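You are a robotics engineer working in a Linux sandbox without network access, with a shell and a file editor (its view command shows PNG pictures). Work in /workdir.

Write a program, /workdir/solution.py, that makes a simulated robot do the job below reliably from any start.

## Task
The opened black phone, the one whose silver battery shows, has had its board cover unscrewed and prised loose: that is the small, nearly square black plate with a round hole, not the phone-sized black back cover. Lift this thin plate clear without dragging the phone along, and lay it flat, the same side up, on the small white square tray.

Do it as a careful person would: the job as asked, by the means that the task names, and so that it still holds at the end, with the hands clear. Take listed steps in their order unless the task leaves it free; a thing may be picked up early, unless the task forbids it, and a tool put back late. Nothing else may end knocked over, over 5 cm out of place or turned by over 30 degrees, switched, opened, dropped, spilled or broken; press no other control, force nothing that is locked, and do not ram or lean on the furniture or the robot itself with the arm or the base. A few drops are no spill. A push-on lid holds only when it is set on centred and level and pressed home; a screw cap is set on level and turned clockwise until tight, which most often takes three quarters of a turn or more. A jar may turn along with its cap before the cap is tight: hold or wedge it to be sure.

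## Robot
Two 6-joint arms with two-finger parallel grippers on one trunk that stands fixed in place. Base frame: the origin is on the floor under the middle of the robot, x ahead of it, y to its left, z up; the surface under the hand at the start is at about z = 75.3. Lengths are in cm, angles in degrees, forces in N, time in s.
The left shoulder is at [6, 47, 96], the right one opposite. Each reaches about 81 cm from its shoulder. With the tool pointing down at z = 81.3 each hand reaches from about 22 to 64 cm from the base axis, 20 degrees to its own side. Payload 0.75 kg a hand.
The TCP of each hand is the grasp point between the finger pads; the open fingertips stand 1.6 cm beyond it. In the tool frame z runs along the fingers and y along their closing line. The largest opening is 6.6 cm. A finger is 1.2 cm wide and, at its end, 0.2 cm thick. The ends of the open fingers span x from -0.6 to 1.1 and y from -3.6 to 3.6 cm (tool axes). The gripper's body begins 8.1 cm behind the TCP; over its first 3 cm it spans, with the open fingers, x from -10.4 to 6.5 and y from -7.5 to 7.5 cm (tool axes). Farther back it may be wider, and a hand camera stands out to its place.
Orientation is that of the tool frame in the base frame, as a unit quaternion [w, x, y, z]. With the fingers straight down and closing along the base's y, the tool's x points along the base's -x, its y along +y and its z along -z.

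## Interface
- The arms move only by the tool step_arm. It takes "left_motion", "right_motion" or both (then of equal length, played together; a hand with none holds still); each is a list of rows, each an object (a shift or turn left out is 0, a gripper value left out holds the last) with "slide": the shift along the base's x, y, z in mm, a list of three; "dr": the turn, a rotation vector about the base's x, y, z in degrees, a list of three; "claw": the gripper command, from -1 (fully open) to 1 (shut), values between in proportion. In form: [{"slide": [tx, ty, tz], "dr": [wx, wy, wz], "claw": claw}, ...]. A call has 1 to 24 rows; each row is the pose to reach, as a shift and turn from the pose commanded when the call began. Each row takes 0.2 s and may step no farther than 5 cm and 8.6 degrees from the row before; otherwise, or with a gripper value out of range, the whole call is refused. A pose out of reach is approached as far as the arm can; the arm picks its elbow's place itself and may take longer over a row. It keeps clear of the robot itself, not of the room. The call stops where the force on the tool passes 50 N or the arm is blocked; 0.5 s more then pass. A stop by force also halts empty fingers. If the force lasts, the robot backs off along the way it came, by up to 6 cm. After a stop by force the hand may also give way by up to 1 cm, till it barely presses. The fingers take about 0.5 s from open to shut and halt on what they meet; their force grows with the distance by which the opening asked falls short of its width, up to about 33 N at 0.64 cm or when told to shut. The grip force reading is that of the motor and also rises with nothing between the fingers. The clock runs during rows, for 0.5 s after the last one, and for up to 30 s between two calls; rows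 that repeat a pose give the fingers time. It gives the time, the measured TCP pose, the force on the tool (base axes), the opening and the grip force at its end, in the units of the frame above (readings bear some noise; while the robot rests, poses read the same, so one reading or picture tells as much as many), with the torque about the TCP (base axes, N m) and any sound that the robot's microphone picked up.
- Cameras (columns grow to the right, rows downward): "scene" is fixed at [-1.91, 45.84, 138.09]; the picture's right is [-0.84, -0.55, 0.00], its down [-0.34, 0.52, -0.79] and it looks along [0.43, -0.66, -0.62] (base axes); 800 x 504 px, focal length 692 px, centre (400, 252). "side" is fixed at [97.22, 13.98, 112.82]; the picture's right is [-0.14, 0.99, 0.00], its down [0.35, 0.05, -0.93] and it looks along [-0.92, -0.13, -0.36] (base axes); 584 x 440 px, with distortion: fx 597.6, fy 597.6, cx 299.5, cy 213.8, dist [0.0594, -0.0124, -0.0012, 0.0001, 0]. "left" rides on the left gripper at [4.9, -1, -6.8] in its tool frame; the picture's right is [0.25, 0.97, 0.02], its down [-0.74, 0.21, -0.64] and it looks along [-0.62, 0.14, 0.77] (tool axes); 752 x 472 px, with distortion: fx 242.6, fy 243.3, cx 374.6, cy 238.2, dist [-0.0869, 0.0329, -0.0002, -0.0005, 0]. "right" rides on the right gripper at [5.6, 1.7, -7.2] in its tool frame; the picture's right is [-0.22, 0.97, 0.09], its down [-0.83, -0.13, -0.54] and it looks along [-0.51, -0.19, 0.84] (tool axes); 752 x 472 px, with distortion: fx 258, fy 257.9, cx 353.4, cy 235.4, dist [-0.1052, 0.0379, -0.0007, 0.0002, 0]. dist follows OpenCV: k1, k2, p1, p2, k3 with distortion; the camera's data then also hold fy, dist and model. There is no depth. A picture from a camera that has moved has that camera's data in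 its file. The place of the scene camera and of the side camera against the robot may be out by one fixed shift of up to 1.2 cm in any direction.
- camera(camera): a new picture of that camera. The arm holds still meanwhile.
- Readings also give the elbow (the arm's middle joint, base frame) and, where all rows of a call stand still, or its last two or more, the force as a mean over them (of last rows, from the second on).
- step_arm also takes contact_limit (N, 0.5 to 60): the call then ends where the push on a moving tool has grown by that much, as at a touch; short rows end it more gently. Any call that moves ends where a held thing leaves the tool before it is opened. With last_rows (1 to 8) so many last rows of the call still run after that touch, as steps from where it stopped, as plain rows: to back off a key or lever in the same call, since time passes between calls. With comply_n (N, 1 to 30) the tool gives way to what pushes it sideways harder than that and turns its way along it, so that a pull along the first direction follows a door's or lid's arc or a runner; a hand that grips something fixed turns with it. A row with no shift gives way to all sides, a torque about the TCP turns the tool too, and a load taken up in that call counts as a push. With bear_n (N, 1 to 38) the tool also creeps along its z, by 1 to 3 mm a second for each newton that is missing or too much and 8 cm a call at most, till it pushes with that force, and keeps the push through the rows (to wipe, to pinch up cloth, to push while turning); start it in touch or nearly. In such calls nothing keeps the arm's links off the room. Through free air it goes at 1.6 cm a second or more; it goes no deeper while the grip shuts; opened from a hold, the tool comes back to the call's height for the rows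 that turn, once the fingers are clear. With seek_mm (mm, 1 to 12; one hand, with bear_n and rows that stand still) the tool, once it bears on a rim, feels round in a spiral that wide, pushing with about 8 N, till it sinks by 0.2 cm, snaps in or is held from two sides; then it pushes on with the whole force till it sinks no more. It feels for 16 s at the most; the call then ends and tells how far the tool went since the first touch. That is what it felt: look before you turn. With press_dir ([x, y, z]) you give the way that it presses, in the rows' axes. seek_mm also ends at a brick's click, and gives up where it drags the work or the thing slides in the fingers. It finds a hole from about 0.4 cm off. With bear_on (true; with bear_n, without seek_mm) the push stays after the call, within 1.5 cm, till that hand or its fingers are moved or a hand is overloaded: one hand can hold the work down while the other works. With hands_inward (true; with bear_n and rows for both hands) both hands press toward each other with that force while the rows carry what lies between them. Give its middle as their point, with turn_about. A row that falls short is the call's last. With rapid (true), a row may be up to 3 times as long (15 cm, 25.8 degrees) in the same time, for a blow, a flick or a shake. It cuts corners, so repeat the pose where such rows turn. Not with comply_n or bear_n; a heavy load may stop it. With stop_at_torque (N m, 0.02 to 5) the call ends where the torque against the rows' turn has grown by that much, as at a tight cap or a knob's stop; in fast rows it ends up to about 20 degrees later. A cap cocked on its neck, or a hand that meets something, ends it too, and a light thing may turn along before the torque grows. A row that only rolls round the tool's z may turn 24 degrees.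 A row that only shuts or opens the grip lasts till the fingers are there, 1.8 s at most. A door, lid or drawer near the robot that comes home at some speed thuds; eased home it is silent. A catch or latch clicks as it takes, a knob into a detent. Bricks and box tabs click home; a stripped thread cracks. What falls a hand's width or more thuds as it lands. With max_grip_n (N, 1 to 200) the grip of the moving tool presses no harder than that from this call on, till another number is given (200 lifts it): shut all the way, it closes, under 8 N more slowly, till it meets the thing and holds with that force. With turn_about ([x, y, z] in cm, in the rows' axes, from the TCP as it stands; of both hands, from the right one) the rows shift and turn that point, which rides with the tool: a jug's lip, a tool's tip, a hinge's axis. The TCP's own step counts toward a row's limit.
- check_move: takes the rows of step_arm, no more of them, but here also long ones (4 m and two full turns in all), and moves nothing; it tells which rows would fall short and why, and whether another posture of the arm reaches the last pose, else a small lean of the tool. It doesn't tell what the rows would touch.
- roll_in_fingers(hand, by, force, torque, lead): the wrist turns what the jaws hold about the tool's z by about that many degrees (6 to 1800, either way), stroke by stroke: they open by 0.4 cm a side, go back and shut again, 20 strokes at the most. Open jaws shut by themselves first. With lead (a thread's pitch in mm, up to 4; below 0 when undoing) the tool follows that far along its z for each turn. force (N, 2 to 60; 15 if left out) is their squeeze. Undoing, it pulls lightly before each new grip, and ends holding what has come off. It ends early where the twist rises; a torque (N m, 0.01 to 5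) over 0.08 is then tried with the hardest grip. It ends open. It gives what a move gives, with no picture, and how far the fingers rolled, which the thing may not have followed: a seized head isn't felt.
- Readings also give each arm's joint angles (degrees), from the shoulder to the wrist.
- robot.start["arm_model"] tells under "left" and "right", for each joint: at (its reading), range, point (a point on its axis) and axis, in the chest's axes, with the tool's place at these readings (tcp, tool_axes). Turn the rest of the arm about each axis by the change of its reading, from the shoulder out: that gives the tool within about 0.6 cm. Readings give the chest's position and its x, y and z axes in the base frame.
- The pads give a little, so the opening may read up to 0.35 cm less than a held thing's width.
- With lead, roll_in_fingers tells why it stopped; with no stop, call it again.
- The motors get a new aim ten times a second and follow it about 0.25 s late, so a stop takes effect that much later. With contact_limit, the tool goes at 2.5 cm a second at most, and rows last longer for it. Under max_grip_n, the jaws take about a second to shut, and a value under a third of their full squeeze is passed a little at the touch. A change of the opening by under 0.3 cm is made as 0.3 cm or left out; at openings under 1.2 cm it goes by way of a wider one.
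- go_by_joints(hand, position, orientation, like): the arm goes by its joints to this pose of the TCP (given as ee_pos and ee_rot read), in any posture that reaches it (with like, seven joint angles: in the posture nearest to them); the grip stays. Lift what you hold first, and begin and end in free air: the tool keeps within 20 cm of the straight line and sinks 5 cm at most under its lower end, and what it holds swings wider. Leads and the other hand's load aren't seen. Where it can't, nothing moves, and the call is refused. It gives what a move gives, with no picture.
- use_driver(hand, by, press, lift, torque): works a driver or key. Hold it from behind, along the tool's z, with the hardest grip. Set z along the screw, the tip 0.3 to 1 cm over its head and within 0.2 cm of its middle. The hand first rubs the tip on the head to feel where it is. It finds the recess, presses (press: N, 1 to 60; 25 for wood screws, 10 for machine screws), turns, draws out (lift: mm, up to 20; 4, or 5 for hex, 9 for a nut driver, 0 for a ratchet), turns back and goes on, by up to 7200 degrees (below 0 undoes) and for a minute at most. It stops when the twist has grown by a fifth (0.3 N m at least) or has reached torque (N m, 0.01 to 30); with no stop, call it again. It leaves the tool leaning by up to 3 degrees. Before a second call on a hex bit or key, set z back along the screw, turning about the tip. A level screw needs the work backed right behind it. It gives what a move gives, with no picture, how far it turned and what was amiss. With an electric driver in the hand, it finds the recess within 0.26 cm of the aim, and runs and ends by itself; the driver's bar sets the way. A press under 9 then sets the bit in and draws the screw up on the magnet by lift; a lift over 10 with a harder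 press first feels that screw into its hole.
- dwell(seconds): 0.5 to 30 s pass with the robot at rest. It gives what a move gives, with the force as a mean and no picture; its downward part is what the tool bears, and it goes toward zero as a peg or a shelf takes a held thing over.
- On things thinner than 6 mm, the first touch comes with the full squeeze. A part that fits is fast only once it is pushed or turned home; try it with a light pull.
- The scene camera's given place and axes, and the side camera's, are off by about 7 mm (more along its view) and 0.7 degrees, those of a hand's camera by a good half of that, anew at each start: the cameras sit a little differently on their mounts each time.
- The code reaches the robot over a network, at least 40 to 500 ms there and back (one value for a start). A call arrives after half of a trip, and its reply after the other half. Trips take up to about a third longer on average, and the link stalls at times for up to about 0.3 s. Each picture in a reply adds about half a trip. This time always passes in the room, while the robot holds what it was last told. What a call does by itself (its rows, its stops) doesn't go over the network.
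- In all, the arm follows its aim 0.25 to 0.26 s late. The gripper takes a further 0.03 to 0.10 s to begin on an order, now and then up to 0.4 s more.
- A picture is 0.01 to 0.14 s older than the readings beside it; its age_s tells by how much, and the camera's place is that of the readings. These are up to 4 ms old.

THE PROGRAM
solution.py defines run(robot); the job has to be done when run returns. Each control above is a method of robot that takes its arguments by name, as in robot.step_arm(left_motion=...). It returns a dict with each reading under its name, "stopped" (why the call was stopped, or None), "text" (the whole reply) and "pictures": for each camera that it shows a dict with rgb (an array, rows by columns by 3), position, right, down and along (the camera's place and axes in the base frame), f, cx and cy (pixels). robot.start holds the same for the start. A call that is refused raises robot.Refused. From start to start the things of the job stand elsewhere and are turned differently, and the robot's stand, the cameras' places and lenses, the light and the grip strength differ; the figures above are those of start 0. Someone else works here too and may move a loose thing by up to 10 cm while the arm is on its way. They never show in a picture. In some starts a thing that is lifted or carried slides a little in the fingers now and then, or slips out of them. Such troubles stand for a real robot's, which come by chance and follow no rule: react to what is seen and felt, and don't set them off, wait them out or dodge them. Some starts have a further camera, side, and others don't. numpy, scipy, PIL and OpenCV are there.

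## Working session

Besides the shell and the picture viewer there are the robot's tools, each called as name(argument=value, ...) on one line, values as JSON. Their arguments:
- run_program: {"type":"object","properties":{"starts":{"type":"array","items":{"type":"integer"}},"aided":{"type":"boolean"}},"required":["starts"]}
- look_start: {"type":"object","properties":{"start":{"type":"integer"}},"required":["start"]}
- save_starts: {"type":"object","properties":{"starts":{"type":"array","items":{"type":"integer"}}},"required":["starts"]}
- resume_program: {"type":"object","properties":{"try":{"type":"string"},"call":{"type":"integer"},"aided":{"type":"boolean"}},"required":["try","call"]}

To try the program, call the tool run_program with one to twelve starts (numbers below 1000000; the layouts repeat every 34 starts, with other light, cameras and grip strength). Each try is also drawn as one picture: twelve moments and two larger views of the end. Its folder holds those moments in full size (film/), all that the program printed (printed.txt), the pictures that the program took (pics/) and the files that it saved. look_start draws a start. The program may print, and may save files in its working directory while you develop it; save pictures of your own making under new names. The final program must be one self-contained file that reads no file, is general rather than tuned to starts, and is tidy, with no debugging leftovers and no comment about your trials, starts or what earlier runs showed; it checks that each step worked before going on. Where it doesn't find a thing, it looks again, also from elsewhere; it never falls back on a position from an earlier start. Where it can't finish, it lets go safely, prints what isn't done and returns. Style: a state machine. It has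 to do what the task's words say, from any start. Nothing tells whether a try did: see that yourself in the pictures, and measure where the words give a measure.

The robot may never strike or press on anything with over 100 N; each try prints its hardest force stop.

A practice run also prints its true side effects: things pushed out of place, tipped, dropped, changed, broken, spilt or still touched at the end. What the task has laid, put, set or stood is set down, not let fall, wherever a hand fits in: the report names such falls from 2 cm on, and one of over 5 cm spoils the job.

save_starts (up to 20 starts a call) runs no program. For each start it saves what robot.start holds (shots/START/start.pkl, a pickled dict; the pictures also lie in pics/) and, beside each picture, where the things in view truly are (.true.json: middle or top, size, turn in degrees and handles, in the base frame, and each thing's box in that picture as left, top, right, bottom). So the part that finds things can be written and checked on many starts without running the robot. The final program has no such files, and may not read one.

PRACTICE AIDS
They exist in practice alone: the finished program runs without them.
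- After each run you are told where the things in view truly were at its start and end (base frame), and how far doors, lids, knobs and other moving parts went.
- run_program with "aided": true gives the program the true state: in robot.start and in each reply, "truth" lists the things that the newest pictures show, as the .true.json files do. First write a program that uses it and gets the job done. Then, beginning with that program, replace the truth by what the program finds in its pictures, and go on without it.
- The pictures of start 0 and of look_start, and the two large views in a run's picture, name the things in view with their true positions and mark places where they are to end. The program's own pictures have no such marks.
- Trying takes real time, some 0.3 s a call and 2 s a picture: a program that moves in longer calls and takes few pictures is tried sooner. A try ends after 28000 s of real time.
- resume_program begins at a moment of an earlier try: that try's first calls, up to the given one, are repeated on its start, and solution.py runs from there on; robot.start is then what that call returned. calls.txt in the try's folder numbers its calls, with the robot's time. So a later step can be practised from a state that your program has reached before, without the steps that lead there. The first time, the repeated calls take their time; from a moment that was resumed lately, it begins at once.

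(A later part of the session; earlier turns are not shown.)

View /workdir/v/ends035.png

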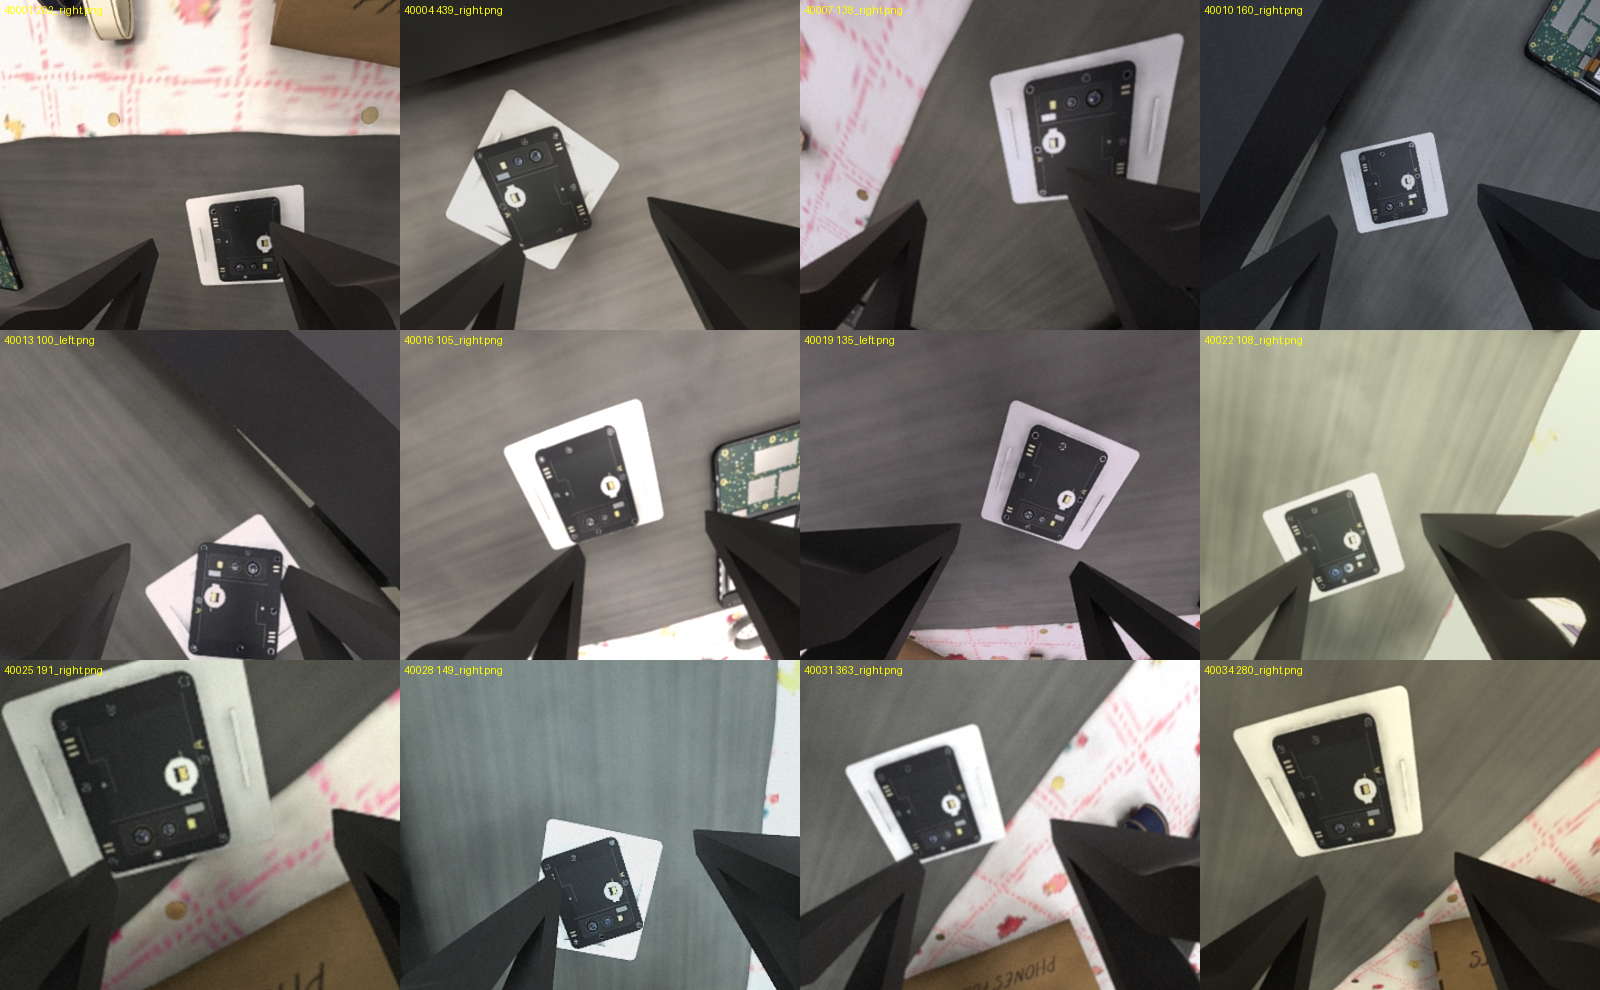

